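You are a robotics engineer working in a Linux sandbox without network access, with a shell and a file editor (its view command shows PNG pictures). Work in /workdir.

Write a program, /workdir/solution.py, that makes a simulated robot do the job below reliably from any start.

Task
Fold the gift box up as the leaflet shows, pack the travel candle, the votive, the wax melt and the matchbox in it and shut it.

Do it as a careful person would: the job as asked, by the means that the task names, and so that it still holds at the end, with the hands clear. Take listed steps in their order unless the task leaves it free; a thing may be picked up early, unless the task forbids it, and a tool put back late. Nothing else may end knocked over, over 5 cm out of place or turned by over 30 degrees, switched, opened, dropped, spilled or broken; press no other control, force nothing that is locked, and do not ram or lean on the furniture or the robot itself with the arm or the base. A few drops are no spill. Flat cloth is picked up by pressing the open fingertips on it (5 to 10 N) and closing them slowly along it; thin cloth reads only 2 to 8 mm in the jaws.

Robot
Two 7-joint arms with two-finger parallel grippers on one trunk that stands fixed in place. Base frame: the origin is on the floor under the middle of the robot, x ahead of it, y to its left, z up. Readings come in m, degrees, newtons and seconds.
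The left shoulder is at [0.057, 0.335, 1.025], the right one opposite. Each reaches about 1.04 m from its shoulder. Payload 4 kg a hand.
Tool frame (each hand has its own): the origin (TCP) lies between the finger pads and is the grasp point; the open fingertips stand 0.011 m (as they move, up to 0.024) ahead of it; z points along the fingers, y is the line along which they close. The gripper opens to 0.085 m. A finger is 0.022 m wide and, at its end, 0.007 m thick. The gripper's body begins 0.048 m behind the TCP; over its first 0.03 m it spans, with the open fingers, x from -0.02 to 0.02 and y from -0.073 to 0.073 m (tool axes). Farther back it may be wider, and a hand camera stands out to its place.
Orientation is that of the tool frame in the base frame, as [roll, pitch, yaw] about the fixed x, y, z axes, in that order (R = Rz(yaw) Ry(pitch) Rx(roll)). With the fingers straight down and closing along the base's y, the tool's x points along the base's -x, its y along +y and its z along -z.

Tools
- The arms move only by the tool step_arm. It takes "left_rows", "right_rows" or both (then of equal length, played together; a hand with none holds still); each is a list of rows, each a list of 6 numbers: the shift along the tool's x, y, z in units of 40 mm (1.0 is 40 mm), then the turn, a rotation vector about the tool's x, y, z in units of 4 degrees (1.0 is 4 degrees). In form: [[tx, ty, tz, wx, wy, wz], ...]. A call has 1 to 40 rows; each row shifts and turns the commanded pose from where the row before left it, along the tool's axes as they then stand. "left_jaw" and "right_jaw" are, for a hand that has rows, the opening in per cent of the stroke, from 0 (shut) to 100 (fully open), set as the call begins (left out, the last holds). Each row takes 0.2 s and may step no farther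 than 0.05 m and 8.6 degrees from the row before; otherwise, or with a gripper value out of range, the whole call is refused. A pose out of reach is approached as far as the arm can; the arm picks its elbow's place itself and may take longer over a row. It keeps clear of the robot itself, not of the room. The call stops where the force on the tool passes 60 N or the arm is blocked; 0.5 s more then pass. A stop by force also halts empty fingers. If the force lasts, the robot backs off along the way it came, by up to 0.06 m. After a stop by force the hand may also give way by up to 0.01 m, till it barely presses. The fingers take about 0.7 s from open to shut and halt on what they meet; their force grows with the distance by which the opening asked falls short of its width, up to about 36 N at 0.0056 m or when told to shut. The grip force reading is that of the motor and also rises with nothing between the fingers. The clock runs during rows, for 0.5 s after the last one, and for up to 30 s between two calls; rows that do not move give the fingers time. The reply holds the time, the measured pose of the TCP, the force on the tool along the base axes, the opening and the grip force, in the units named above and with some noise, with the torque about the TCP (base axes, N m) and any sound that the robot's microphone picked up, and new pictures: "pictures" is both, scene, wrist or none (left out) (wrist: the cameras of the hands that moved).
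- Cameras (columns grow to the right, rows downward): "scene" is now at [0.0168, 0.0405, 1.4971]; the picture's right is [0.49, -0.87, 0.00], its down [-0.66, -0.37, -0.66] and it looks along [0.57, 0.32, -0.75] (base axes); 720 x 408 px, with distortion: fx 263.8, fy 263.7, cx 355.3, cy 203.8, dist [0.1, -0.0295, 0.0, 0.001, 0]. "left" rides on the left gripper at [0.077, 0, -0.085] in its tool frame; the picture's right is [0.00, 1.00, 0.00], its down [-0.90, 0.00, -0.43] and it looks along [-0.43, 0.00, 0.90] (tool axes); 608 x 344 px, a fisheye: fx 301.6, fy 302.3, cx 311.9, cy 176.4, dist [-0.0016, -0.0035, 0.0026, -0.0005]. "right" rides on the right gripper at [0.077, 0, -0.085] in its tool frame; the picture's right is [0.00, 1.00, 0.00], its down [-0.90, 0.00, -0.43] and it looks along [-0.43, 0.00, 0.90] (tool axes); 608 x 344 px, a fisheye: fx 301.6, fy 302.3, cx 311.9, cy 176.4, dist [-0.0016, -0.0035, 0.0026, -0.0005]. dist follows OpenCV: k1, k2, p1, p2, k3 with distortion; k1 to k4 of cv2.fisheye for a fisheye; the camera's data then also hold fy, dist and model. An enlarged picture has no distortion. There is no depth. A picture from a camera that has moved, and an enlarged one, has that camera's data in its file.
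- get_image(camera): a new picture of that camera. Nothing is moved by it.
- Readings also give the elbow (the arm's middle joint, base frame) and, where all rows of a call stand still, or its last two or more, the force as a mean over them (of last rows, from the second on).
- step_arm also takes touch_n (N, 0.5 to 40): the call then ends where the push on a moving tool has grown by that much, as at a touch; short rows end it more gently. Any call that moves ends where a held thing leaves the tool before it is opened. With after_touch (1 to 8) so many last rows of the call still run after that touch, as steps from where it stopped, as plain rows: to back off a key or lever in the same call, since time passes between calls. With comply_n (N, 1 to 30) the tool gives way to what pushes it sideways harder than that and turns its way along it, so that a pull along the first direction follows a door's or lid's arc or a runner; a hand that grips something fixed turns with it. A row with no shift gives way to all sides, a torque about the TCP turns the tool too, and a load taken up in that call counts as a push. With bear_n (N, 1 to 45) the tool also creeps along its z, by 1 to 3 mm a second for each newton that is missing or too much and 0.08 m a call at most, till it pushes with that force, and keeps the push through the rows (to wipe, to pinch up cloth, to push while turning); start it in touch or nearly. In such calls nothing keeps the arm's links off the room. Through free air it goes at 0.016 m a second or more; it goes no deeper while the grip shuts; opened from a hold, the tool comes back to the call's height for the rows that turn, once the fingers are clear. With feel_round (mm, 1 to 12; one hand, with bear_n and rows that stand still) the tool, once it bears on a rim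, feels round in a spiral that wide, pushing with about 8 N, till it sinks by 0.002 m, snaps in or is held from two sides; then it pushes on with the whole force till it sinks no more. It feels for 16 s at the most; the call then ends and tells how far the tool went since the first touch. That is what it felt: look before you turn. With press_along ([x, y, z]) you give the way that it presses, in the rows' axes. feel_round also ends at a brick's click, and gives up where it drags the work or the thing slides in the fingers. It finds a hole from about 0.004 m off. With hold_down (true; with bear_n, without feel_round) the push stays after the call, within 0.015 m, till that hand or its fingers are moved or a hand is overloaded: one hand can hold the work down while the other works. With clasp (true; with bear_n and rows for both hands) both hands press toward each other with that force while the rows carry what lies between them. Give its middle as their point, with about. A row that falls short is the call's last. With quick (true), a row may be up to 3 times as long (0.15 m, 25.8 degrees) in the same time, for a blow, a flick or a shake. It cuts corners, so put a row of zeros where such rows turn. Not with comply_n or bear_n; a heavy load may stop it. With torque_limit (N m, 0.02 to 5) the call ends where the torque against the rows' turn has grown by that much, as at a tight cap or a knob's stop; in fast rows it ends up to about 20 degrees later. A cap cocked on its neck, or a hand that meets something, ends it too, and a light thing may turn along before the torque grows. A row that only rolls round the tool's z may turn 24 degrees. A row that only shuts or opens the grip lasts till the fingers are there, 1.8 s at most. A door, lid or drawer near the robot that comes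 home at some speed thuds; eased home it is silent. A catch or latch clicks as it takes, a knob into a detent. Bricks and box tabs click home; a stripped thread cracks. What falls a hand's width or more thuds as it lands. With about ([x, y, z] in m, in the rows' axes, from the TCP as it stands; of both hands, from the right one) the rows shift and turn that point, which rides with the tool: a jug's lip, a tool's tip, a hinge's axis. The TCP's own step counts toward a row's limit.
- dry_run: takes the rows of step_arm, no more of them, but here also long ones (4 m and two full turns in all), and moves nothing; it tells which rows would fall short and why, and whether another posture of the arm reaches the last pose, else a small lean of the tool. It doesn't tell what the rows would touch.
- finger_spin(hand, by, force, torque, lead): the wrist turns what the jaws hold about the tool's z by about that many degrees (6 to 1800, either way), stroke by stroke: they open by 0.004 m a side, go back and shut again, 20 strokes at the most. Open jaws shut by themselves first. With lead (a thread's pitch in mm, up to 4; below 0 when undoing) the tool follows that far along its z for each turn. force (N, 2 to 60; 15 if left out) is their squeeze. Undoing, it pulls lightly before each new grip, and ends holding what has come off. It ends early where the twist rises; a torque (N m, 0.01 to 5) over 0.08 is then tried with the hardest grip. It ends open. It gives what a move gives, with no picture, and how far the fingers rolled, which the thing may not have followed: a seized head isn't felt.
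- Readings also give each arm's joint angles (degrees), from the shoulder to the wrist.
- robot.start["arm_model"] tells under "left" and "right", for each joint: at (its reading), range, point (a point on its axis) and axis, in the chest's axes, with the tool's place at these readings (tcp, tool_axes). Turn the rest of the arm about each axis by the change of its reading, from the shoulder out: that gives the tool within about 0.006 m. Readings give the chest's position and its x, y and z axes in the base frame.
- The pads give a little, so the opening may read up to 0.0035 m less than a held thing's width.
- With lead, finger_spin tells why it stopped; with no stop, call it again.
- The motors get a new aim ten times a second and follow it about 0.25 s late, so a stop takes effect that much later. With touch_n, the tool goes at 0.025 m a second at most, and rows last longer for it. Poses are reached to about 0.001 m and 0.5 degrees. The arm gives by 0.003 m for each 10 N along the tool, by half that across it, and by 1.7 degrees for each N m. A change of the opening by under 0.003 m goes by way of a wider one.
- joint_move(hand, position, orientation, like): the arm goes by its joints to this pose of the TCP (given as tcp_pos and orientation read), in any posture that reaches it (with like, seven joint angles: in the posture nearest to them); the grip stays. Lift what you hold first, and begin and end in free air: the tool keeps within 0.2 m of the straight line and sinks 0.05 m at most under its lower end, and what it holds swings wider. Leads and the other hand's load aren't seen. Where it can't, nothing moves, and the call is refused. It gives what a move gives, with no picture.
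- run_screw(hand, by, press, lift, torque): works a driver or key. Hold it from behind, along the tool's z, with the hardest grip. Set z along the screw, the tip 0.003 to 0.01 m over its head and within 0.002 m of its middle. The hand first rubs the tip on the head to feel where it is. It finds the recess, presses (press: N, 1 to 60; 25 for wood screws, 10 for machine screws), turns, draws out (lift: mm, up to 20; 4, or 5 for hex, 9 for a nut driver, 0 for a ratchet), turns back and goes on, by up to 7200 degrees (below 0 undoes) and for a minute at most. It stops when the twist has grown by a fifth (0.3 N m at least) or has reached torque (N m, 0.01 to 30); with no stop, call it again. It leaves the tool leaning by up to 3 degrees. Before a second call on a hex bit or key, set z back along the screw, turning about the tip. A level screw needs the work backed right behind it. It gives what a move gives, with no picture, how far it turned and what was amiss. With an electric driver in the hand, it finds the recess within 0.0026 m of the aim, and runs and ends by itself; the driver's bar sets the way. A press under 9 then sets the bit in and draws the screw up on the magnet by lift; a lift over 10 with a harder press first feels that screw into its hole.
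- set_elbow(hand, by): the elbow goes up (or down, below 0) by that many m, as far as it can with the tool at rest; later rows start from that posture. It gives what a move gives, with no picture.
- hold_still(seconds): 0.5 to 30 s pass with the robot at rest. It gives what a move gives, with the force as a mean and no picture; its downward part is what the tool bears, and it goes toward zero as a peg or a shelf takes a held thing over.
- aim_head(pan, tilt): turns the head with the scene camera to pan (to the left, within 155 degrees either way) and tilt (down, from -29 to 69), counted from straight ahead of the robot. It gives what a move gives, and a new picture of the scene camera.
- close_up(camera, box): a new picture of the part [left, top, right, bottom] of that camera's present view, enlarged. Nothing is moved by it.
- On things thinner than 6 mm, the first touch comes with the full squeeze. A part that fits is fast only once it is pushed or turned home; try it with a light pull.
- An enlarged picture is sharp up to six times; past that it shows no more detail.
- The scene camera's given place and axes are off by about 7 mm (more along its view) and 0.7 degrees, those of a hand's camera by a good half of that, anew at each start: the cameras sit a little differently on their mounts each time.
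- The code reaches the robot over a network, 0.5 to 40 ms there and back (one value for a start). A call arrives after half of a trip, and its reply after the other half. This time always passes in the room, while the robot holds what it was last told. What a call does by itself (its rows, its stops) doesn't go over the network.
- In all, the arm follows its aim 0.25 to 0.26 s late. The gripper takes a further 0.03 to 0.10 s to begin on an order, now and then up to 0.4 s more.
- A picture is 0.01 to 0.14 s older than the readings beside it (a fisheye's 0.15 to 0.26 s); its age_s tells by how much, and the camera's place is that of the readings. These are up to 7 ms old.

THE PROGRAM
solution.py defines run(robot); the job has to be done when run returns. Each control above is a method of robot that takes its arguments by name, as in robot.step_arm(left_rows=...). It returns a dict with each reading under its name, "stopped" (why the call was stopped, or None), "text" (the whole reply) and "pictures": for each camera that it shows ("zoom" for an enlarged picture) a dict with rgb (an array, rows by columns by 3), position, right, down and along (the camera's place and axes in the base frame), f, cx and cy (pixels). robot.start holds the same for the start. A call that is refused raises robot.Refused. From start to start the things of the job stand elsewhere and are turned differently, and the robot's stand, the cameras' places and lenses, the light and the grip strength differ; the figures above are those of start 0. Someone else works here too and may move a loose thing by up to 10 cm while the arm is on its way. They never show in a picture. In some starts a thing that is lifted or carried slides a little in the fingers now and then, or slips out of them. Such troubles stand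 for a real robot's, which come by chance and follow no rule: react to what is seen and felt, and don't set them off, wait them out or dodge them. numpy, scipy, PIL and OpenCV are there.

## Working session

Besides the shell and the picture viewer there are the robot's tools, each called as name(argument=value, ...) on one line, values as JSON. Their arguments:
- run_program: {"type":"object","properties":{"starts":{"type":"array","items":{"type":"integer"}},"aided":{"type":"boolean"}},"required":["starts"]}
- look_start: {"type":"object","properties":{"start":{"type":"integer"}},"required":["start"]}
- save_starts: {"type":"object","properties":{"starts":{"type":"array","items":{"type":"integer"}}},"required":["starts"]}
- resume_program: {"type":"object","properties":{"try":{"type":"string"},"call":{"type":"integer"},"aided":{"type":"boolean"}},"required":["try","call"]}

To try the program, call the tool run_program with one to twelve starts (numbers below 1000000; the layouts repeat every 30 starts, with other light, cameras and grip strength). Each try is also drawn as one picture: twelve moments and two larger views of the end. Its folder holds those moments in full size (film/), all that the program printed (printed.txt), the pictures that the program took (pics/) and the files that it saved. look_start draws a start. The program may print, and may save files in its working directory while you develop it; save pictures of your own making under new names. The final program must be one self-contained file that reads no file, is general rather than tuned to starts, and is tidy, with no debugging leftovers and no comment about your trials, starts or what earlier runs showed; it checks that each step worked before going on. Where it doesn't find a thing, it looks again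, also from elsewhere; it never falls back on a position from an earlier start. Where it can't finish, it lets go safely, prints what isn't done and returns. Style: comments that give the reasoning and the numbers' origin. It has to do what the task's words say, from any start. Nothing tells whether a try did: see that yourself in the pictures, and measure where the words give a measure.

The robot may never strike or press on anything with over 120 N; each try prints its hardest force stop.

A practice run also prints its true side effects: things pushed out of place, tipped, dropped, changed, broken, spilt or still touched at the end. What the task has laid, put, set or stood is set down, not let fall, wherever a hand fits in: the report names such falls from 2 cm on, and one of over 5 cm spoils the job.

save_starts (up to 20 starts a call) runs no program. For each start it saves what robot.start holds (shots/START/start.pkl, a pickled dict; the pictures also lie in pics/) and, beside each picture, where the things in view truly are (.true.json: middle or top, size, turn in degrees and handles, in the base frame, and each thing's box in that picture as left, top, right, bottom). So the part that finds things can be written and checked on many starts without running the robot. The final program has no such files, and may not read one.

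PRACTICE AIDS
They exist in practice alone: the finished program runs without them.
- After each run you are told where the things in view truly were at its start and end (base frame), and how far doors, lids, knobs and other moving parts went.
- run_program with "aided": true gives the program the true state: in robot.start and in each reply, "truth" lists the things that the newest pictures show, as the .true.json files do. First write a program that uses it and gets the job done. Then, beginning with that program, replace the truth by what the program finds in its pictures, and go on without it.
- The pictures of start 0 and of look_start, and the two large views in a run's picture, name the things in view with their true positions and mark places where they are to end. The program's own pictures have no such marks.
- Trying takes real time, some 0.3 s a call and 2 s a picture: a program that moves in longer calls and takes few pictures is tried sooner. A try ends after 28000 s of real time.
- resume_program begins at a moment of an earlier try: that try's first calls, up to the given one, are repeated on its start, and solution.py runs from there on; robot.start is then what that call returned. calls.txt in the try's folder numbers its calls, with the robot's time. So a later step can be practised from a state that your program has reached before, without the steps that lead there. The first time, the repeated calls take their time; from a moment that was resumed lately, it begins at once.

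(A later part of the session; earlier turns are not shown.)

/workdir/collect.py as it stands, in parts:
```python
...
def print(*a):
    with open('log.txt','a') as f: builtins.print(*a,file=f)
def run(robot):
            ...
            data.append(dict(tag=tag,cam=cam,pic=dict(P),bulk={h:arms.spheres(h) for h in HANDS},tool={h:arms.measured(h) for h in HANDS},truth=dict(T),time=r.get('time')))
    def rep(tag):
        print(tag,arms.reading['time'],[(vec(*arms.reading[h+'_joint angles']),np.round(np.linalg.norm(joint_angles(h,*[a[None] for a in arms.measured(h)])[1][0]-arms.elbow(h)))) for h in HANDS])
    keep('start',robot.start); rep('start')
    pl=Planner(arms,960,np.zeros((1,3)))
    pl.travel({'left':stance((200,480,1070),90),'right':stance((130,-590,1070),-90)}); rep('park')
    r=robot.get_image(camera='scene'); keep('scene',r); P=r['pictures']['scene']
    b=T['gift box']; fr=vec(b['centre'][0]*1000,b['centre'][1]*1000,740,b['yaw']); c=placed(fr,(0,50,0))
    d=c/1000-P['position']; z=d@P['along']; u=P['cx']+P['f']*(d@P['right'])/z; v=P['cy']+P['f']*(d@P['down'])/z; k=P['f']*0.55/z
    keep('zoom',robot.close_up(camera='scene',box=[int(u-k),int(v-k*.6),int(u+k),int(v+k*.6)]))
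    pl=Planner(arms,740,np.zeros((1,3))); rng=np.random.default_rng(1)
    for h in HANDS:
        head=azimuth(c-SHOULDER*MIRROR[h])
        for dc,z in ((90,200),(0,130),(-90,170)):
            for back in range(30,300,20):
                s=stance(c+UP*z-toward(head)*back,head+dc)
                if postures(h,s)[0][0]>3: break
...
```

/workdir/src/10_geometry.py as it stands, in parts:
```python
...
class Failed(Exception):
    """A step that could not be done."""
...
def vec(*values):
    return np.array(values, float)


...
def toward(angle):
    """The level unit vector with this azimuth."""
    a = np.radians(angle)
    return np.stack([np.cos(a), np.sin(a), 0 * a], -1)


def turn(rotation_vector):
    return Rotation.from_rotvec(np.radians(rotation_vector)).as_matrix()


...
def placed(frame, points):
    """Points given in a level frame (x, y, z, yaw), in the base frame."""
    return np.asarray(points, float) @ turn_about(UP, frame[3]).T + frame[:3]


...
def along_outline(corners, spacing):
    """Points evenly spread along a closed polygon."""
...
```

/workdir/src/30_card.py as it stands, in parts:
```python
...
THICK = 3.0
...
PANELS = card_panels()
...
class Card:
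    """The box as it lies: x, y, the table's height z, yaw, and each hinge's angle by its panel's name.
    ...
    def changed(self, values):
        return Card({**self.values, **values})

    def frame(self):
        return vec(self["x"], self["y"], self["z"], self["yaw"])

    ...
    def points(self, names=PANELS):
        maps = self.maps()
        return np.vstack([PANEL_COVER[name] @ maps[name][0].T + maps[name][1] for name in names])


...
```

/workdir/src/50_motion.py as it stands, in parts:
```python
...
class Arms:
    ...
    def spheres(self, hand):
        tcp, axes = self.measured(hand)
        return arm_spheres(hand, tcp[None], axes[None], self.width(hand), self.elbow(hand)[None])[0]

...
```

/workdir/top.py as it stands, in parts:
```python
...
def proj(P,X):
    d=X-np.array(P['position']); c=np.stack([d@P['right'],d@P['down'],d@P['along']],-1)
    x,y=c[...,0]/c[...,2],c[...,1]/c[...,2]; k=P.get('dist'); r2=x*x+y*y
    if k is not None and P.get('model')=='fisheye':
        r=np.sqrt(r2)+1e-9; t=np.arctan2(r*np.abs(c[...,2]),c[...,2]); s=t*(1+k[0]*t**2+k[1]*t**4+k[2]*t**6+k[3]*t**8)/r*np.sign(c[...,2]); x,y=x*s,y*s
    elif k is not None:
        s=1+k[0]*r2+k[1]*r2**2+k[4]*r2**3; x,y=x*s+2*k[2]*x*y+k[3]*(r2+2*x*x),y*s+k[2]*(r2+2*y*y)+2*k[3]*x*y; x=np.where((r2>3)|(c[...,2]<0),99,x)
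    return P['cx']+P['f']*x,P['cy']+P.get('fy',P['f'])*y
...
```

View /workdir/pics/m.png

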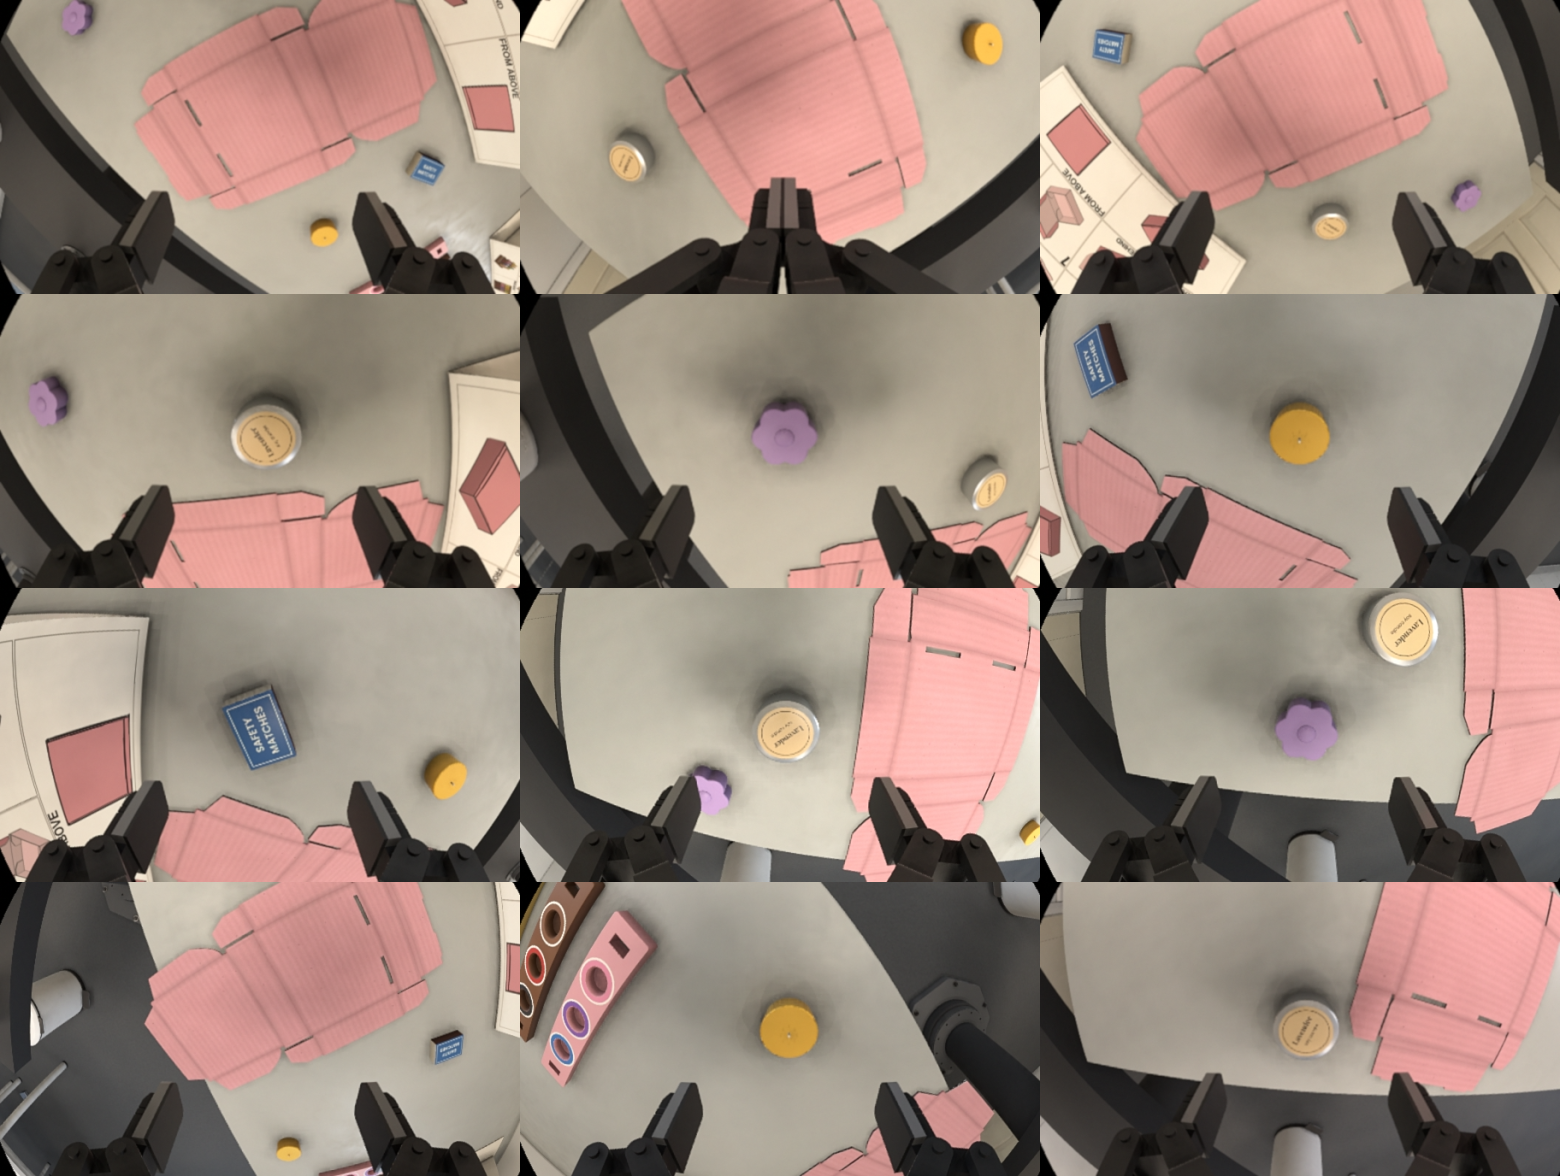

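```bash
cd /workdir; cat > colours.py <<'E'
import pickle,json,numpy as np,cv2
from top import proj
np.set_printoptions(suppress=True,precision=2,linewidth=200)
S={}
def add(P,T,tag):
    im=cv2.GaussianBlur(np.array(P['rgb']).astype('f'),(0,0),0.7)+4; L=im.mean(2); u=np.log(im[...,0]/im[...,1]); v=np.log(im[...,2]/im[...,1])
    m=(L>80)&(np.abs(u)<0.22)&(np.abs(v+0.1)<0.3); ref=np.array([np.median(u[m]),np.median(v[m]),np.median(L[m])])
    def samp(name,X):
        a,b=proj(P,np.array(X)); ok=(a>3)&(a<u.shape[1]-3)&(b>3)&(b<u.shape[0]-3)
        if ok.mean()<.9: return
        a,b=np.round(a[ok]).astype(int),np.round(b[ok]).astype(int)
        S.setdefault((name,tag),[]).append([np.median(u[b,a])-ref[0],np.median(v[b,a])-ref[1],np.median(L[b,a])/ref[2]])
    S.setdefault(('ref',tag),[]).append(ref)
    g=np.array([(x,y,0) for x in(-1,0,1) for y in(-1,0,1)],float)
    for n in ('travel candle','votive','wax melt','matchbox'):
        if n in T:
            c=np.array(T[n]['centre']); c[2]=T[n]['foot_top_z'][1]
            a,b=proj(P,c); r=7; a,b=int(a),int(b)
            if not(r<a<u.shape[1]-r and r<b<u.shape[0]-r): continue
            if tag=='scene':
                k={'travel candle':u-v,'votive':-v,'wax melt':v+u,'matchbox':v-u}[n][b-r:b+r,a-r:a+r]; i=np.argsort(k.ravel())[-10:]
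                S.setdefault((n,tag),[]).append([np.median(z[b-r:b+r,a-r:a+r].ravel()[i]) for z in(u-ref[0],v-ref[1],L/ref[2])])
            else: samp(n,c+g*0.006)
    if 'gift box' in T:
        c=np.array(T['gift box']['centre']); samp('pink',c+g*0.04); samp('table',c+np.array([(np.cos(t),np.sin(t),0) for t in np.arange(0,6.28,.3)])*0.17)
for i in range(30):
    s=pickle.load(open(f'shots/{i}/start.pkl','rb'))
    for cam,P in s['pictures'].items():
        t=json.load(open(f'shots/{i}/pics/000_{cam}.true.json')); t=t.get('things',t) if isinstance(t,dict) else t
        add(P,{a['name']:a for a in t},'scene' if cam=='scene' else 'hand')
for k,v in sorted(S.items()): v=np.array(v); print(k,len(v),*[np.percentile(v[:,j],[0,10,50,90,100]) for j in range(3)])
E
python3 colours.py
```

```text
('matchbox', 'hand') 51 [-0.35 -0.24 -0.19  0.01  0.05] [-0.07  0.01  0.23  0.27  0.37] [0.08 0.31 0.9  1.45 1.6 ]
('matchbox', 'scene') 30 [-0.37 -0.33 -0.28 -0.24 -0.2 ] [0.24 0.26 0.3  0.35 0.38] [0.46 0.64 0.7  0.85 0.99]
('pink', 'hand') 54 [-0.01  0.28  0.3   0.31  0.32] [-0.01  0.02  0.06  0.07  0.07] [0.73 1.06 1.14 1.52 2.04]
('pink', 'scene') 30 [0.29 0.3  0.3  0.31 0.31] [0.04 0.05 0.06 0.06 0.06] [0.91 1.04 1.12 1.24 1.32]
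('ref', 'hand') 60 [-0.04 -0.    0.04  0.06  0.13] [-0.14 -0.11 -0.09 -0.04 -0.  ] [104.97 131.74 158.93 179.65 199.46]
('ref', 'scene') 30 [0.   0.01 0.05 0.09 0.12] [-0.15 -0.11 -0.09 -0.06  0.  ] [132.29 141.41 147.8  159.79 171.45]
('table', 'hand') 38 [-0.01 -0.01 -0.    0.02  0.03] [-0.06 -0.04  0.    0.02  0.03] [1.   1.05 1.13 1.59 1.93]
('table', 'scene') 30 [-0.02 -0.01 -0.01 -0.   -0.  ] [-0.02 -0.01 -0.    0.01  0.02] [0.97 1.   1.07 1.21 1.28]
('travel candle', 'hand') 52 [-0.03  0.03  0.13  0.14  0.15] [-0.3  -0.26 -0.24 -0.1   0.09] [0.93 1.01 1.16 1.46 2.16]
('travel candle', 'scene') 30 [0.13 0.13 0.14 0.15 0.16] [-0.29 -0.29 -0.27 -0.25 -0.23] [0.88 0.96 1.02 1.18 1.28]
('votive', 'hand') 54 [0.   0.02 0.16 0.24 0.24] [-0.84 -0.79 -0.58 -0.05  0.03] [0.19 0.61 1.08 1.37 1.88]
('votive', 'scene') 30 [0.01 0.19 0.23 0.27 0.28] [-0.96 -0.92 -0.8  -0.65 -0.03] [0.5  0.57 0.9  1.11 1.26]
('wax melt', 'hand') 55 [0.16 0.17 0.19 0.21 0.22] [0.23 0.27 0.31 0.33 0.34] [0.85 0.95 1.08 1.38 2.08]
('wax melt', 'scene') 30 [0.18 0.19 0.19 0.21 0.21] [0.3  0.31 0.32 0.34 0.35] [0.68 0.89 0.98 1.19 1.27]
```

```bash
cd /workdir/src && cat > 40_vision.py <<'E'
# ---------------------------------------------------------------------------------------------
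# Seeing
# ---------------------------------------------------------------------------------------------

# Colours as (log red/green, log blue/green), less those of the picture's greys. Taken that way
# they vary by about 0.03 between cameras and lights. The candle's is its label's, the matchbox's its top's.
COLOURS = {"grey": (0, 0), "card": (0.30, 0.06), "travel candle": (0.14, -0.26), "votive": (0.23, -0.70),
           "wax melt": (0.19, 0.32), "matchbox": (-0.28, 0.30)}
LABEL = {name: number for number, name in enumerate([*COLOURS, "dark", "unseen"])}

RIM = [along_outline(panel[3], 6) for panel in PANELS.values()]
RIM_PANEL = np.repeat(np.arange(len(RIM)), [len(rim) for rim in RIM])
RIM_ENDS = np.cumsum([len(rim) for rim in RIM])[:-1]
RIM = np.vstack(RIM)


def card_rim(maps, eye):
    """The rim of each panel's face toward the eye. The cut edges are brown and don't count."""
    axes, shifts = (np.array(part) for part in zip(*maps.values()))
    from_above = ((eye - shifts) * axes[:, :, 2]).sum(1) > THICK / 2
    shifts = shifts + axes[:, :, 2] * THICK * from_above[:, None]
    return (axes[RIM_PANEL] @ RIM[:, :, None])[:, :, 0] + shifts[RIM_PANEL]


def closed(mask, size=5):
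    return cv2.morphologyEx(mask.astype(np.uint8), cv2.MORPH_CLOSE, np.ones((size, size), np.uint8)) > 0


def depth_in(mask):
    return cv2.distanceTransform(mask.astype(np.uint8), cv2.DIST_L2, 5)


class View:
    """A picture with its pixels sorted by colour.

    error is the camera's shift and turn on its mount, in the mount's axes; blockers are spheres
    round what may hide the card.
    """

    def __init__(self, picture, camera, mount, error, blockers):
        self.picture, self.camera, self.mount, self.error = picture, camera, mount, error
        self.smooth = cv2.GaussianBlur(np.asarray(picture["rgb"], np.float32), (0, 0), 0.7) + 4
        light = self.smooth.mean(2)
        colour = np.log(self.smooth[..., [0, 2]] / self.smooth[..., 1:2])
        greys = (light > 80) & (np.abs(colour[..., 0]) < 0.2) & (np.abs(colour[..., 1] + 0.1) < 0.3)
        if not greys.any():
            raise Failed("a picture shows nothing to judge its colours by")
        colour -= np.median(colour[greys], axis=0)
        self.labels = np.argmin([((colour - known) ** 2).sum(2) for known in COLOURS.values()], 0).astype(np.uint8)
        self.labels[light < 0.33 * np.median(light[greys])] = LABEL["dark"]
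        self.pink = closed(self.labels == LABEL["card"])  # closed over the creases and the slits
        self.blocked = self.discs(blockers)
        self.hidden = (self.blocked | (light < 12)) & ~self.pink
        self.usable = depth_in(np.pad(~self.hidden, 1))[1:-1, 1:-1] > 3
        # The distance to the pink's outline, with hidden pixels taken to be like their nearest neighbours.
        nearest = ndimage.distance_transform_edt(self.hidden, return_distances=False, return_indices=True)
        filled = self.pink[tuple(nearest)]
        signed = np.where(filled, 0.5 - depth_in(filled), depth_in(~filled) - 0.5)
        self.outline_distance = cv2.GaussianBlur(signed.clip(-200, 200), (0, 0), 0.8)

    def eye(self):
        return vec(*self.picture["position"]) * 1000 + self.mount @ self.error[:3]

    def project(self, points):
        """The columns and rows of points, by OpenCV's lens models; far off the picture if behind it."""
        p = self.picture
        axes = turn(self.mount @ self.error[3:]) @ np.column_stack([p["right"], p["down"], p["along"]])
        x, y, z = np.moveaxis((points - self.eye()) @ axes, -1, 0)
        k = p.get("dist")
        if p.get("model") == "fisheye":
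            off = np.hypot(x, y) + 1e-9
            angle = np.arctan2(off, z)
            scale = angle * np.polyval([*k[::-1], 1], np.minimum(angle, 1.3) ** 2) / off
            x, y = x * scale, y * scale
        else:
            x, y = x / np.maximum(z, 1), y / np.maximum(z, 1)
            if k is not None:
                r2 = np.minimum(x * x + y * y, 3)
                scale = np.polyval([k[4], k[1], k[0], 1], r2) + 2 * np.clip(k[2] * y + k[3] * x, -0.1, 0.1)
                x, y = x * scale + k[3] * r2, y * scale + k[2] * r2
        return np.stack([p["cx"] + p["f"] * x, p["cy"] + p.get("fy", p["f"]) * y], -1).clip(-5000, 5000)

    def discs(self, spheres):
        mask = np.zeros(self.labels.shape, np.uint8)
        rays = spheres[:, :3] - self.eye()
        distance = np.linalg.norm(rays, axis=1)
        ahead = (rays @ self.picture["along"] > 0.3 * distance) & (distance > spheres[:, 3] * 1.05)
        across = np.cross(rays, self.picture["down"] + 0.01 * np.asarray(self.picture["right"]))
        across /= np.linalg.norm(across, axis=1, keepdims=True)
        upward = np.cross(rays, across) / distance[:, None]
        ring = toward(np.arange(0, 360, 30))
        for centre, radius, a, b, far in zip(*(part[ahead] for part in (spheres[:, :3], spheres[:, 3], across, upward, distance))):
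            rim = centre + radius / np.sqrt(1 - (radius / far) ** 2) * (ring[:, :1] * a + ring[:, 1:2] * b)
            cv2.fillPoly(mask, [self.project(rim).round().astype(np.int32)], 1)
        return mask > 0

    def sample(self, image, points, outside=0):
        """An image's values where points are seen."""
        at = np.atleast_3d(self.project(points).reshape(-1, points.shape[-2], 2)).astype(np.float32)
        values = cv2.remap(image, at, None, cv2.INTER_NEAREST, borderValue=outside)
        return values.reshape(points.shape[:-1] + image.shape[2:])

    def drawn(self, card):
        """The card's silhouette, and the pixels of its rim points."""
        pixels = self.project(card_rim(card.maps(), self.eye()))
        mask = np.zeros(self.labels.shape, np.uint8)
        for face in np.split((pixels * 8).round().astype(np.int32), RIM_ENDS):
            cv2.fillPoly(mask, [face], 1, shift=3)
        return mask > 0, pixels

    def area_per_pixel(self, card):
        return (np.linalg.norm(card.frame()[:3] - self.eye()) / self.picture["f"]) ** 2

    def outline_points(self, card):
        """Which rim points lie on the silhouette's outline, where nothing hides it."""
        mask, pixels = self.drawn(card)
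        pixels = pixels[None].astype(np.float32)
        depth = cv2.remap(depth_in(closed(mask)), pixels, None, cv2.INTER_LINEAR, borderValue=9)[0]
        usable = cv2.remap(self.usable.astype(np.uint8), pixels, None, cv2.INTER_NEAREST)[0]
        return (depth < 1.8) & (usable > 0)

    def offsets(self, maps, chosen):
        """How many pixels those rim points lie outside the pink."""
        pixels = self.project(card_rim(maps, self.eye())[chosen])
        return ndimage.map_coordinates(self.outline_distance, pixels.T[::-1], order=1, mode="nearest")


def agreement(card, views):
    """The area in square mm where the model covers pink, less that where it covers something else."""
    total = 0.0
    for view in views:
        mask = view.drawn(card)[0]
        total += (2 * np.count_nonzero(mask & view.pink) - np.count_nonzero(mask & ~view.hidden)) * view.area_per_pixel(card)
    return total


def scanned(card, views, name, values):
    """The card with that one value tried in turn; the present one is kept unless another is clearly better."""
    trials = [card] + [card.changed({name: value}) for value in values]
    return max(trials, key=lambda trial: agreement(trial, views) - 0.5 * abs(trial[name] - card[name]))


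def fitted(card, views, spread, errors=None, prior=None):
    """Fit the card's outline to the pink one by robust Gauss-Newton steps.

    spread names the values to fit, with how far each may be from the prior's. errors, if given, are
    the cameras' mounting errors and are fitted too, in place. Returns the card, the share of its
    visible outline that lies within 2 pixels of the pink's, and how uncertain each value remains.
    """
    names, cameras = list(spread), sorted({view.camera for view in views}) if errors else []
    x = np.concatenate([[card[name] for name in names]] + [errors[camera] for camera in cameras])
    expected = np.r_[[(prior or card)[name] for name in names], np.zeros(6 * len(cameras))]
    # The task gives 7 mm and 0.7 degrees for the scene camera, and a good half of that for a hand's.
    sigma = np.concatenate([list(spread.values())] + [np.repeat([8, 0.7] if camera == "scene" else [5, 0.4], 3)
                                                      for camera in cameras])

    def unpack(x):
        for i, camera in enumerate(cameras):
            errors[camera][:] = x[len(names) + 6 * i:][:6]
        return card.changed(dict(zip(names, x)))

    def offsets(x):
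        maps = unpack(x).maps()
        return np.concatenate([view.offsets(maps, part) for view, part in zip(views, chosen)])

    for pixels in (12, 6, 3, 2, 1.5) if not errors else (20, 12, 6, 3, 2, 1.5, 1.5):
        chosen = [view.outline_points(unpack(x)) for view in views]
        for _ in range(2):
            now = offsets(x)
            slopes = np.stack([(offsets(x + 0.1 * unit) - now) / 0.1 for unit in np.eye(len(x))], 1)
            # Neighbouring points share their errors, so ten of them count as one.
            weights = 0.1 / (1 + (now / pixels) ** 2) ** 2
            stiffness = slopes.T @ (slopes * weights[:, None]) + np.diag(sigma ** -2.0)
            x = x - np.linalg.solve(stiffness, slopes.T @ (weights * now) + (x - expected) / sigma ** 2)
    close = np.abs(offsets(x)) < 2
    doubt = dict(zip(names, np.sqrt(np.diag(np.linalg.inv(stiffness)))))
    return unpack(x), close.sum() / max(len(close), 40), doubt


def plane_grid(centre, half, spacing):
    """Points on the level plane through centre; the first index runs along x, the second along y."""
    steps = np.arange(-half, half + spacing / 2, spacing)
    return centre + np.stack([*np.meshgrid(steps, steps, indexing="ij"), np.zeros((len(steps),) * 2)], -1)


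def find_blank(view, table):
    """The flat blank as the pink patch of about its area, 690 square cm; None if there is none."""
    grid = plane_grid(vec(500, 0, table + THICK), 1000, 4)
    patches, count = ndimage.label(ndimage.binary_opening(view.sample(view.pink.astype(np.uint8), grid), iterations=2))
    areas = np.bincount(patches.ravel())[1:] * 16
    if not count or areas.max() < 40000:
        return None
    middle = grid[patches == np.argmax(areas) + 1].mean(0)
    offset = Card(dict(x=0, y=0, z=0, yaw=0)).points().mean(0)[1]
    trials = []
    for yaw in range(0, 360, 6):
        x, y, _ = middle - toward(yaw + 90) * offset
        trials.append(Card(dict(x=x, y=y, z=table, yaw=yaw)))
    return max(trials, key=lambda card: agreement(card, [view]))


E
cd /workdir; cat > vis.py <<'E'
import glob,pickle,time,sys
exec(''.join(open(f).read() for f in sorted(glob.glob('/workdir/src/[1234]*.py'))))
np.set_printoptions(suppress=True,precision=2,linewidth=200)
def mkview(d,errors):
    cam='scene' if d['cam'] in('scene','zoom') else d['cam']
    return View(d['pic'],cam,np.eye(3) if cam=='scene' else d['tool'][cam][1],errors[cam],np.vstack(list(d['bulk'].values())))
def overlay(v,card):
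    im=np.array(v.picture['rgb']).copy(); im[v.hidden]=im[v.hidden]//2+np.array([0,0,80],'uint8')
    e=v.pink^ndimage.binary_erosion(v.pink); im[e]=(0,255,0)
    m,px=v.drawn(card); ch=v.outline_points(card)
    for p,c in zip(px,ch): cv2.circle(im,(int(round(p[0])),int(round(p[1]))),1 if c else 0,(255,255,0) if c else (0,0,255),-1)
    return im
def sheet(ims,cols,w=520):
    ims=[cv2.resize(i,(w,int(w*.567)),interpolation=cv2.INTER_AREA) for i in ims]
    while len(ims)%cols: ims.append(ims[0]*0)
    cv2.imwrite('/workdir/pics/m.png',np.vstack([np.hstack(ims[i:i+cols]) for i in range(0,len(ims),cols)])[...,::-1])
E
cat > t1.py <<'E'
from vis import *
acc=[];ims=[]
for s in (0,9,20,34):
    D=pickle.load(open(f'runs/039_start{s}/data.pkl','rb')); errors={c:np.zeros(6) for c in('scene','left','right')}
    t=time.time(); views=[mkview(d,errors) for d in D if d['tag'] in('zoom','cal')]; t1=time.time()
    card=find_blank(views[0],740); t2=time.time()
    b=D[4]['truth']['gift box']; print(s,b['centre'],b['yaw'],card.frame())
    card,q,_=fitted(card,views[:1],dict(x=20,y=20,yaw=10)); print(' scene',card.frame(),q)
    card,q,doubt=fitted(card,views,dict(x=20,y=20,yaw=10),errors); print(' cal',card.frame(),q,doubt,errors,t1-t,t2-t1,time.time()-t2)
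    for v in views:
        c,q,_=fitted(card,[v],dict(x=20,y=20,yaw=10)); print('   ',c.frame()-card.frame(),round(q,2),end='')
        X,Y=np.meshgrid(np.arange(0,120,1/4),np.arange(255,-155,-1/4))
        for sx in(1,-1):
            at=v.project(placed(card.frame(),np.stack([sx*X,Y,0*X+3],-1))).astype('f')
            im=cv2.remap(np.array(v.picture['rgb']).astype('f'),at,None,cv2.INTER_CUBIC); w=cv2.remap((~v.blocked).astype('f'),at,None,cv2.INTER_NEAREST)
            acc.append((im*w[...,None],w))
    print()
    if s==20: ims=[overlay(v,card) for v in views[:6]]
avg=(sum(a for a,w in acc)/sum(w for a,w in acc)[...,None]).clip(0,255).astype('uint8')
for n,p in PANELS.items():
    cv2.polylines(avg,[np.round(np.c_[p[3][:,0]*4,(255-p[3][:,1])*4]).astype(np.int32)],True,(0,0,255),1)
for y in range(-150,251,10): cv2.line(avg,(470,(255-y)*4),(480,(255-y)*4),(0,0,0),1); cv2.putText(avg,str(y),(440,(255-y)*4),0,.35,(0,0,0))
for x in range(0,120,10): cv2.line(avg,(x*4,0),(x*4,10),(0,0,0),1);cv2.line(avg,(x*4,1630),(x*4,1640),(0,0,0),1)
cv2.imwrite('pics/o.png',np.hstack([avg[:820],avg[820:]])[...,::-1]); sheet(ims,3)
E
python3 t1.py
```

```text
0 [0.604, 0.075, 0.741] -58.0 [676.29 128.08 740.   120.  ]
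 scene [686.61 134.24 740.   120.33] 0.4512820512820513
 cal [691.16 128.05 740.   120.95] 0.3548387096774194 {'x': np.float64(0.5413379972273105), 'y': np.float64(0.6553201871414749), 'yaw': np.float64(0.3576408791194254)} {'scene': array([ 2.96, -2.05, -0.45, -0.19, -0.09, -0.17]), 'left': array([-0.8 , -0.11, -2.83, -0.02,  0.09, -0.07]), 'right': array([ 0.57,  6.61,  5.08, -0.29,  0.07, -0.  ])} 0.44354724884033203 0.08211803436279297 0.7726631164550781
    [-1.06  1.1   0.    0.8 ] 0.46    [-4.42  1.49  0.    3.42] 0.4    [ 0.85 -4.02  0.   -1.48] 0.39    [ 0.14 -3.02  0.   -1.14] 0.31    [-0.19  1.99  0.    0.49] 0.36    [-2.19 -2.1   0.   -1.12] 0.31    [-0.01  1.84  0.    0.74] 0.37
9 [0.622, 0.015, 0.741] 149.0 [626.07   8.98 740.   150.  ]
 scene [628.57  10.89 740.   148.45] 0.9949238578680203
 cal [621.04  15.92 740.   148.94] 0.8952380952380953 {'x': np.float64(0.33210758577086197), 'y': np.float64(0.38626562604911685), 'yaw': np.float64(0.2725503454499112)} {'scene': array([-2.  ,  1.59, -0.86, -0.01,  0.2 ,  0.39]), 'left': array([-0.64,  0.82, -1.8 ,  0.11, -0.08, -0.14]), 'right': array([-1.23, -1.2 ,  4.65,  0.1 ,  0.04, -0.15])} 0.41454052925109863 0.07498383522033691 0.6882920265197754
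    [ 0.05 -0.03  0.   -0.09] 0.98    [-1.37 -1.18  0.   -0.14] 0.98    [-0.58 -0.59  0.   -0.29] 0.83    [-0.86 -0.76  0.    0.01] 0.94    [1.08 0.2  0.   0.24] 0.95    [0.53 0.59 0.   0.15] 0.94    [0.84 0.66 0.   0.08] 0.96
20 [0.454, -0.021, 0.741] -104.0 [531.76 -28.18 740.    78.  ]
 scene [542.67 -27.53 740.    79.15] 0.3434343434343434
 cal [553.96 -43.58 740.    78.01] 0.3647502356267672 {'x': np.float64(0.5250474450330835), 'y': np.float64(0.6251019818936097), 'yaw': np.float64(0.3619364111444911)} {'scene': array([-0.48, -4.13,  3.25, -0.47, -0.44, -0.27]), 'left': array([-3.17,  1.98,  4.72, -0.11, -0.04,  0.06]), 'right': array([-5.34,  4.35,  6.16, -0.18, -0.15, -0.13])} 0.3281524181365967 0.06705570220947266 0.5242159366607666
    [ 0.21  0.25  0.   -0.16] 0.43    [1.41 3.81 0.   1.31] 0.45    [-1.88  0.55  0.    0.46] 0.34    [ 0.59  1.3   0.   -0.76] 0.36    [-1.33 -0.95  0.    1.21] 0.29    [1.24 2.52 0.   0.87] 0.36    [-1.81 -5.85  0.   -3.91] 0.4
34 [0.598, -0.028, 0.741] -53.0 [602.01 -29.82 740.   306.  ]
 scene [599.92 -31.94 740.   306.96] 0.9847715736040609
 cal [597.35 -27.02 740.   306.62] 0.9307897071872228 {'x': np.float64(0.31215614277014814), 'y': np.float64(0.281641900818662), 'yaw': np.float64(0.2729155754571453)} {'scene': array([ 0.53,  0.91, -1.19,  0.39,  0.1 , -0.13]), 'left': array([ 0.29,  0.74, -4.77, -0.14,  0.02,  0.13]), 'right': array([-3.31,  3.79, -4.35, -0.01, -0.22, -0.22])} 0.3616652488708496 0.06565999984741211 0.6775810718536377
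    [-0.02  0.02  0.    0.14] 0.96    [-0.58 -1.2   0.   -0.27] 0.95    [-0.45 -0.21  0.    0.27] 0.94    [-0.52 -1.58  0.   -0.1 ] 1.0    [0.42 1.05 0.   0.12] 0.96    [-0.09 -0.04  0.    0.04] 0.89    [0.22 0.91 0.   0.06] 0.97
```

View /workdir/pics/o.png

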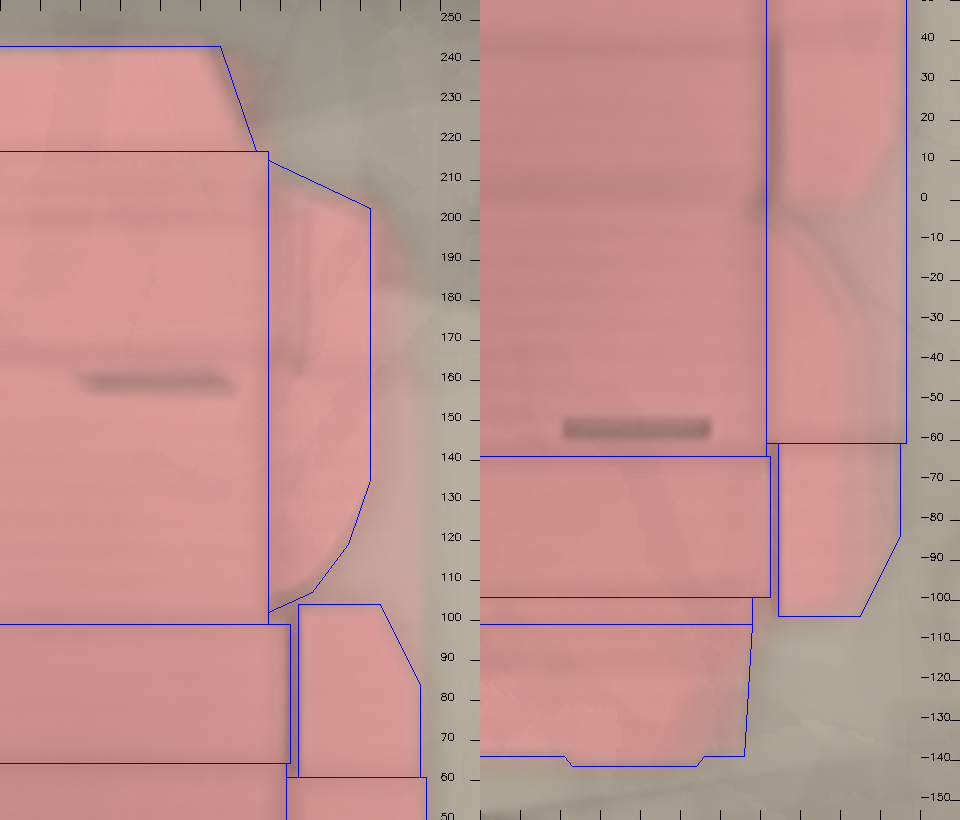

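View /workdir/pics/m.png

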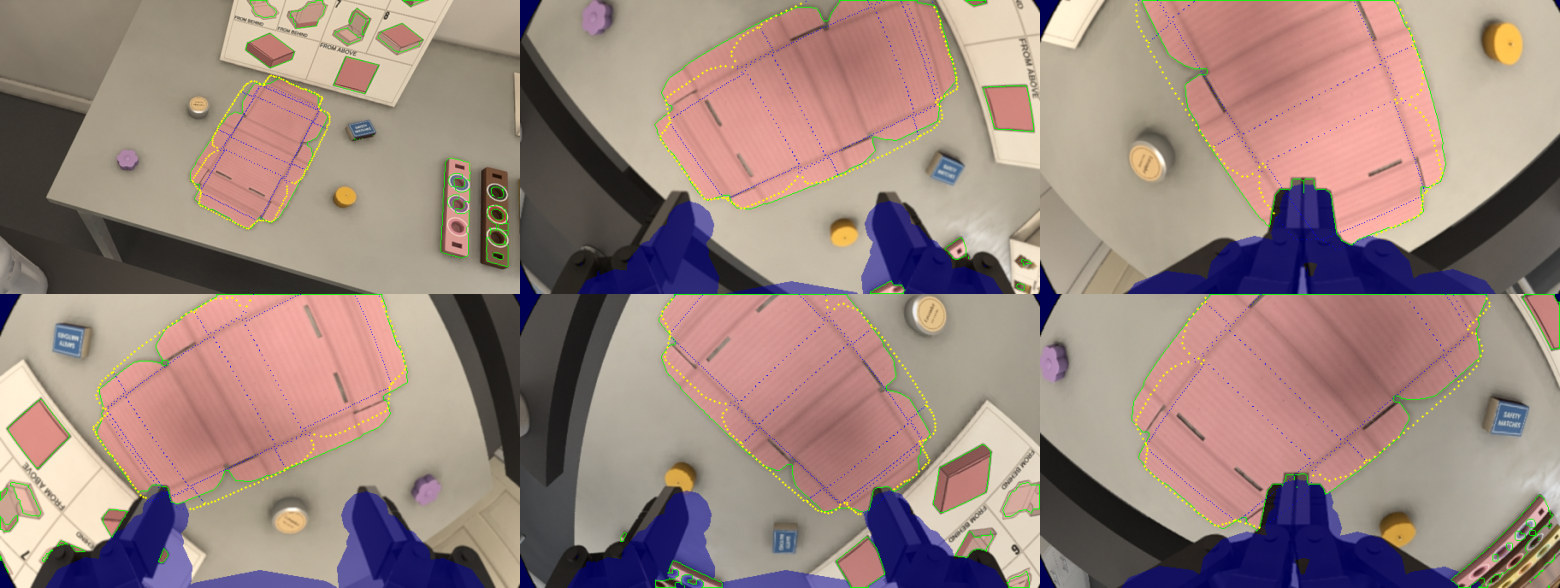

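```bash
cd /workdir; python3 - <<'E'
import re
p='src/40_vision.py'; s=open(p).read()
s=s.replace('''        self.blocked = self.discs(blockers)
        self.hidden = (self.blocked | (light < 12)) & ~self.pink
''','''        self.blocked = self.discs(blockers + [0, 0, 0, 3])
        self.hidden = (self.blocked | ~closed(self.labels != LABEL["dark"], 9)) & ~self.pink
''')
a=s.index('    trials = []\n    for yaw in range(0, 360, 6)')
s=s[:a]+'''    fits = []
    for half in (0, 180):  # the outline is nearly the same end for end, so both ways are fitted
        trials = [Card(dict(zip("xyz", middle - toward(yaw + 90) * offset), z=table, yaw=yaw))
                  for yaw in range(half, half + 180, 6)]
        rough = max(trials, key=lambda card: agreement(card, [view]))
        fits.append(fitted(rough, [view], dict(x=30, y=30, yaw=15, z=20)))
    card, share, _ = max(fits, key=lambda fit: fit[1])
    return card if share > 0.7 else None


'''
open(p,'w').write(s)
E
sed -i 's/card,q,_=fitted(card,views\[:1\].*/card=card.changed(dict(z=740))/' t1.py; python3 t1.py
```

```text
0 [0.604, 0.075, 0.741] -58.0 [597.79  80.78 741.04 302.43]
 cal [603.54  75.07 740.   301.69] 0.8766519823788547 {'x': np.float64(0.29483281168903624), 'y': np.float64(0.2668658014762151), 'yaw': np.float64(0.256875690053663)} {'scene': array([ 3.86, -1.15, -2.14,  0.04, -0.11, -0.5 ]), 'left': array([-1.17, -0.37, -3.04, -0.13,  0.27,  0.26]), 'right': array([ 0.33,  6.77,  4.23, -0.26,  0.1 , -0.  ])} 0.4476046562194824 0.1458735466003418 0.7053196430206299
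    [-0.08  0.    0.    0.21] 0.99    [-1.07 -1.67  0.    0.03] 0.97    [-0.07 -0.37  0.    0.16] 0.94    [ 0.61 -2.67  0.    0.24] 0.95    [0.25 0.94 0.   0.12] 0.97    [-0.13  0.03  0.    0.05] 0.95    [-0.04  0.92  0.    0.28] 0.94
9 [0.622, 0.015, 0.741] 149.0 [625.68  10.41 743.55 148.42]
 cal [621.03  15.89 740.   148.95] 0.8961424332344213 {'x': np.float64(0.3345229712272829), 'y': np.float64(0.3924304919212239), 'yaw': np.float64(0.27380313779340815)} {'scene': array([-2.07,  1.86, -0.91, -0.03,  0.2 ,  0.38]), 'left': array([-0.77,  0.92, -1.75,  0.14, -0.06, -0.14]), 'right': array([-1.2 , -1.18,  4.62,  0.11,  0.03, -0.16])} 0.38380885124206543 0.14439654350280762 0.7212979793548584
    [ 0.04 -0.03  0.   -0.08] 0.98    [-1.53 -1.38  0.   -0.25] 0.98    [-0.63 -0.58  0.   -0.31] 0.84    [-0.86 -0.8   0.   -0.  ] 0.96    [1.09 0.21 0.   0.23] 0.95    [0.63 0.75 0.   0.21] 0.94    [0.86 0.75 0.   0.05] 0.96
20 [0.454, -0.021, 0.741] -104.0 [452.78  -9.09 725.82 256.58]
 cal [453.72 -21.2  740.   256.3 ] 0.8777251184834123 {'x': np.float64(0.33442148579090786), 'y': np.float64(0.3148232694709061), 'yaw': np.float64(0.274482070025475)} {'scene': array([-2.41, -4.02,  7.78, -0.44, -0.39, -0.3 ]), 'left': array([-3.06,  3.58,  6.41,  0.05, -0.31, -0.22]), 'right': array([-3.99,  2.69,  5.79, -0.37, -0.27,  0.19])} 0.3886451721191406 0.1380906105041504 0.7077658176422119
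    [0.01 0.01 0.   0.02] 0.98    [ 0.28  0.78  0.   -0.03] 0.95    [-0.56  0.4   0.    0.22] 0.94    [-0.17  1.42  0.    0.19] 0.97    [-0.48 -2.34  0.   -0.08] 0.92    [-0.23 -0.38  0.   -0.33] 0.89    [ 1.21 -1.05  0.    0.09] 0.92
34 [0.598, -0.028, 0.741] -53.0 [597.89 -31.78 742.84 306.97]
 cal [597.35 -27.03 740.   306.62] 0.9371069182389937 {'x': np.float64(0.3132334538515665), 'y': np.float64(0.282291790688844), 'yaw': np.float64(0.27319139184434504)} {'scene': array([ 0.52,  0.91, -1.19,  0.39,  0.1 , -0.13]), 'left': array([ 0.3 ,  0.73, -4.76, -0.14,  0.02,  0.13]), 'right': array([-3.32,  3.79, -4.34, -0.02, -0.22, -0.21])} 0.3903536796569824 0.1440739631652832 0.6668033599853516
    [-0.02  0.02  0.    0.14] 0.96    [-0.57 -1.2   0.   -0.27] 0.95    [-0.46 -0.18  0.    0.28] 0.94    [-0.59 -1.63  0.   -0.11] 0.99    [0.43 1.06 0.   0.12] 0.96    [-0.11 -0.06  0.    0.05] 0.95    [0.24 0.9  0.   0.06] 0.98
```

View /workdir/pics/o.png

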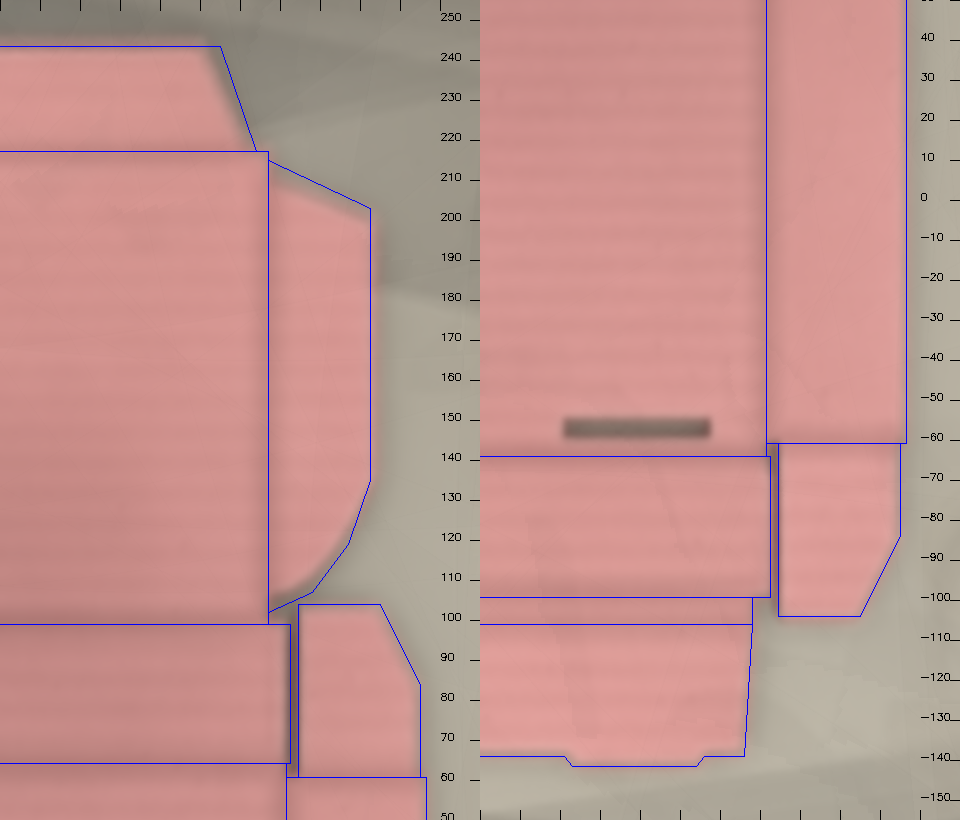

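```bash
cd /workdir; cat >> t1.py <<'E'
a=sum(a for a,w in acc)/sum(w for a,w in acc)[...,None]; k=a[...,0]-a[...,1]*1.05; m=(k>0.5*np.median(k[200:1400,:200])).astype('uint8')
c=max(cv2.findContours(m,cv2.RETR_EXTERNAL,cv2.CHAIN_APPROX_NONE)[0],key=len); c=cv2.approxPolyDP(c,2.2,True)[:,0]
print(np.c_[c[:,0]/4,255-c[:,1]/4].tolist())
E
python3 t1.py | tail -n 1
```

```text
[[0.0, 243.75], [0.0, -138.25], [19.5, -138.25], [25.75, -141.25], [53.0, -141.0], [58.25, -138.25], [64.25, -137.75], [65.5, -136.25], [69.0, -100.25], [71.25, -98.75], [73.5, -98.75], [75.0, -103.0], [76.75, -104.5], [93.0, -104.5], [95.75, -102.0], [102.75, -88.0], [104.25, -83.25], [104.0, -63.25], [106.0, -57.75], [106.25, 35.5], [106.0, 57.75], [104.0, 64.0], [104.0, 83.25], [94.25, 102.5], [92.5, 103.25], [76.0, 102.75], [74.75, 101.0], [74.25, 96.25], [74.5, 66.75], [74.0, 64.0], [72.5, 63.5], [71.25, 67.75], [71.5, 97.0], [70.75, 99.0], [67.5, 102.5], [69.0, 106.0], [75.5, 109.0], [83.0, 116.5], [89.0, 125.75], [93.25, 135.0], [93.75, 196.5], [93.0, 199.25], [91.25, 201.0], [71.5, 208.75], [68.5, 211.0], [66.75, 216.25], [62.5, 218.25], [60.75, 220.0], [52.25, 239.75], [50.0, 243.0], [46.75, 244.0]]
```

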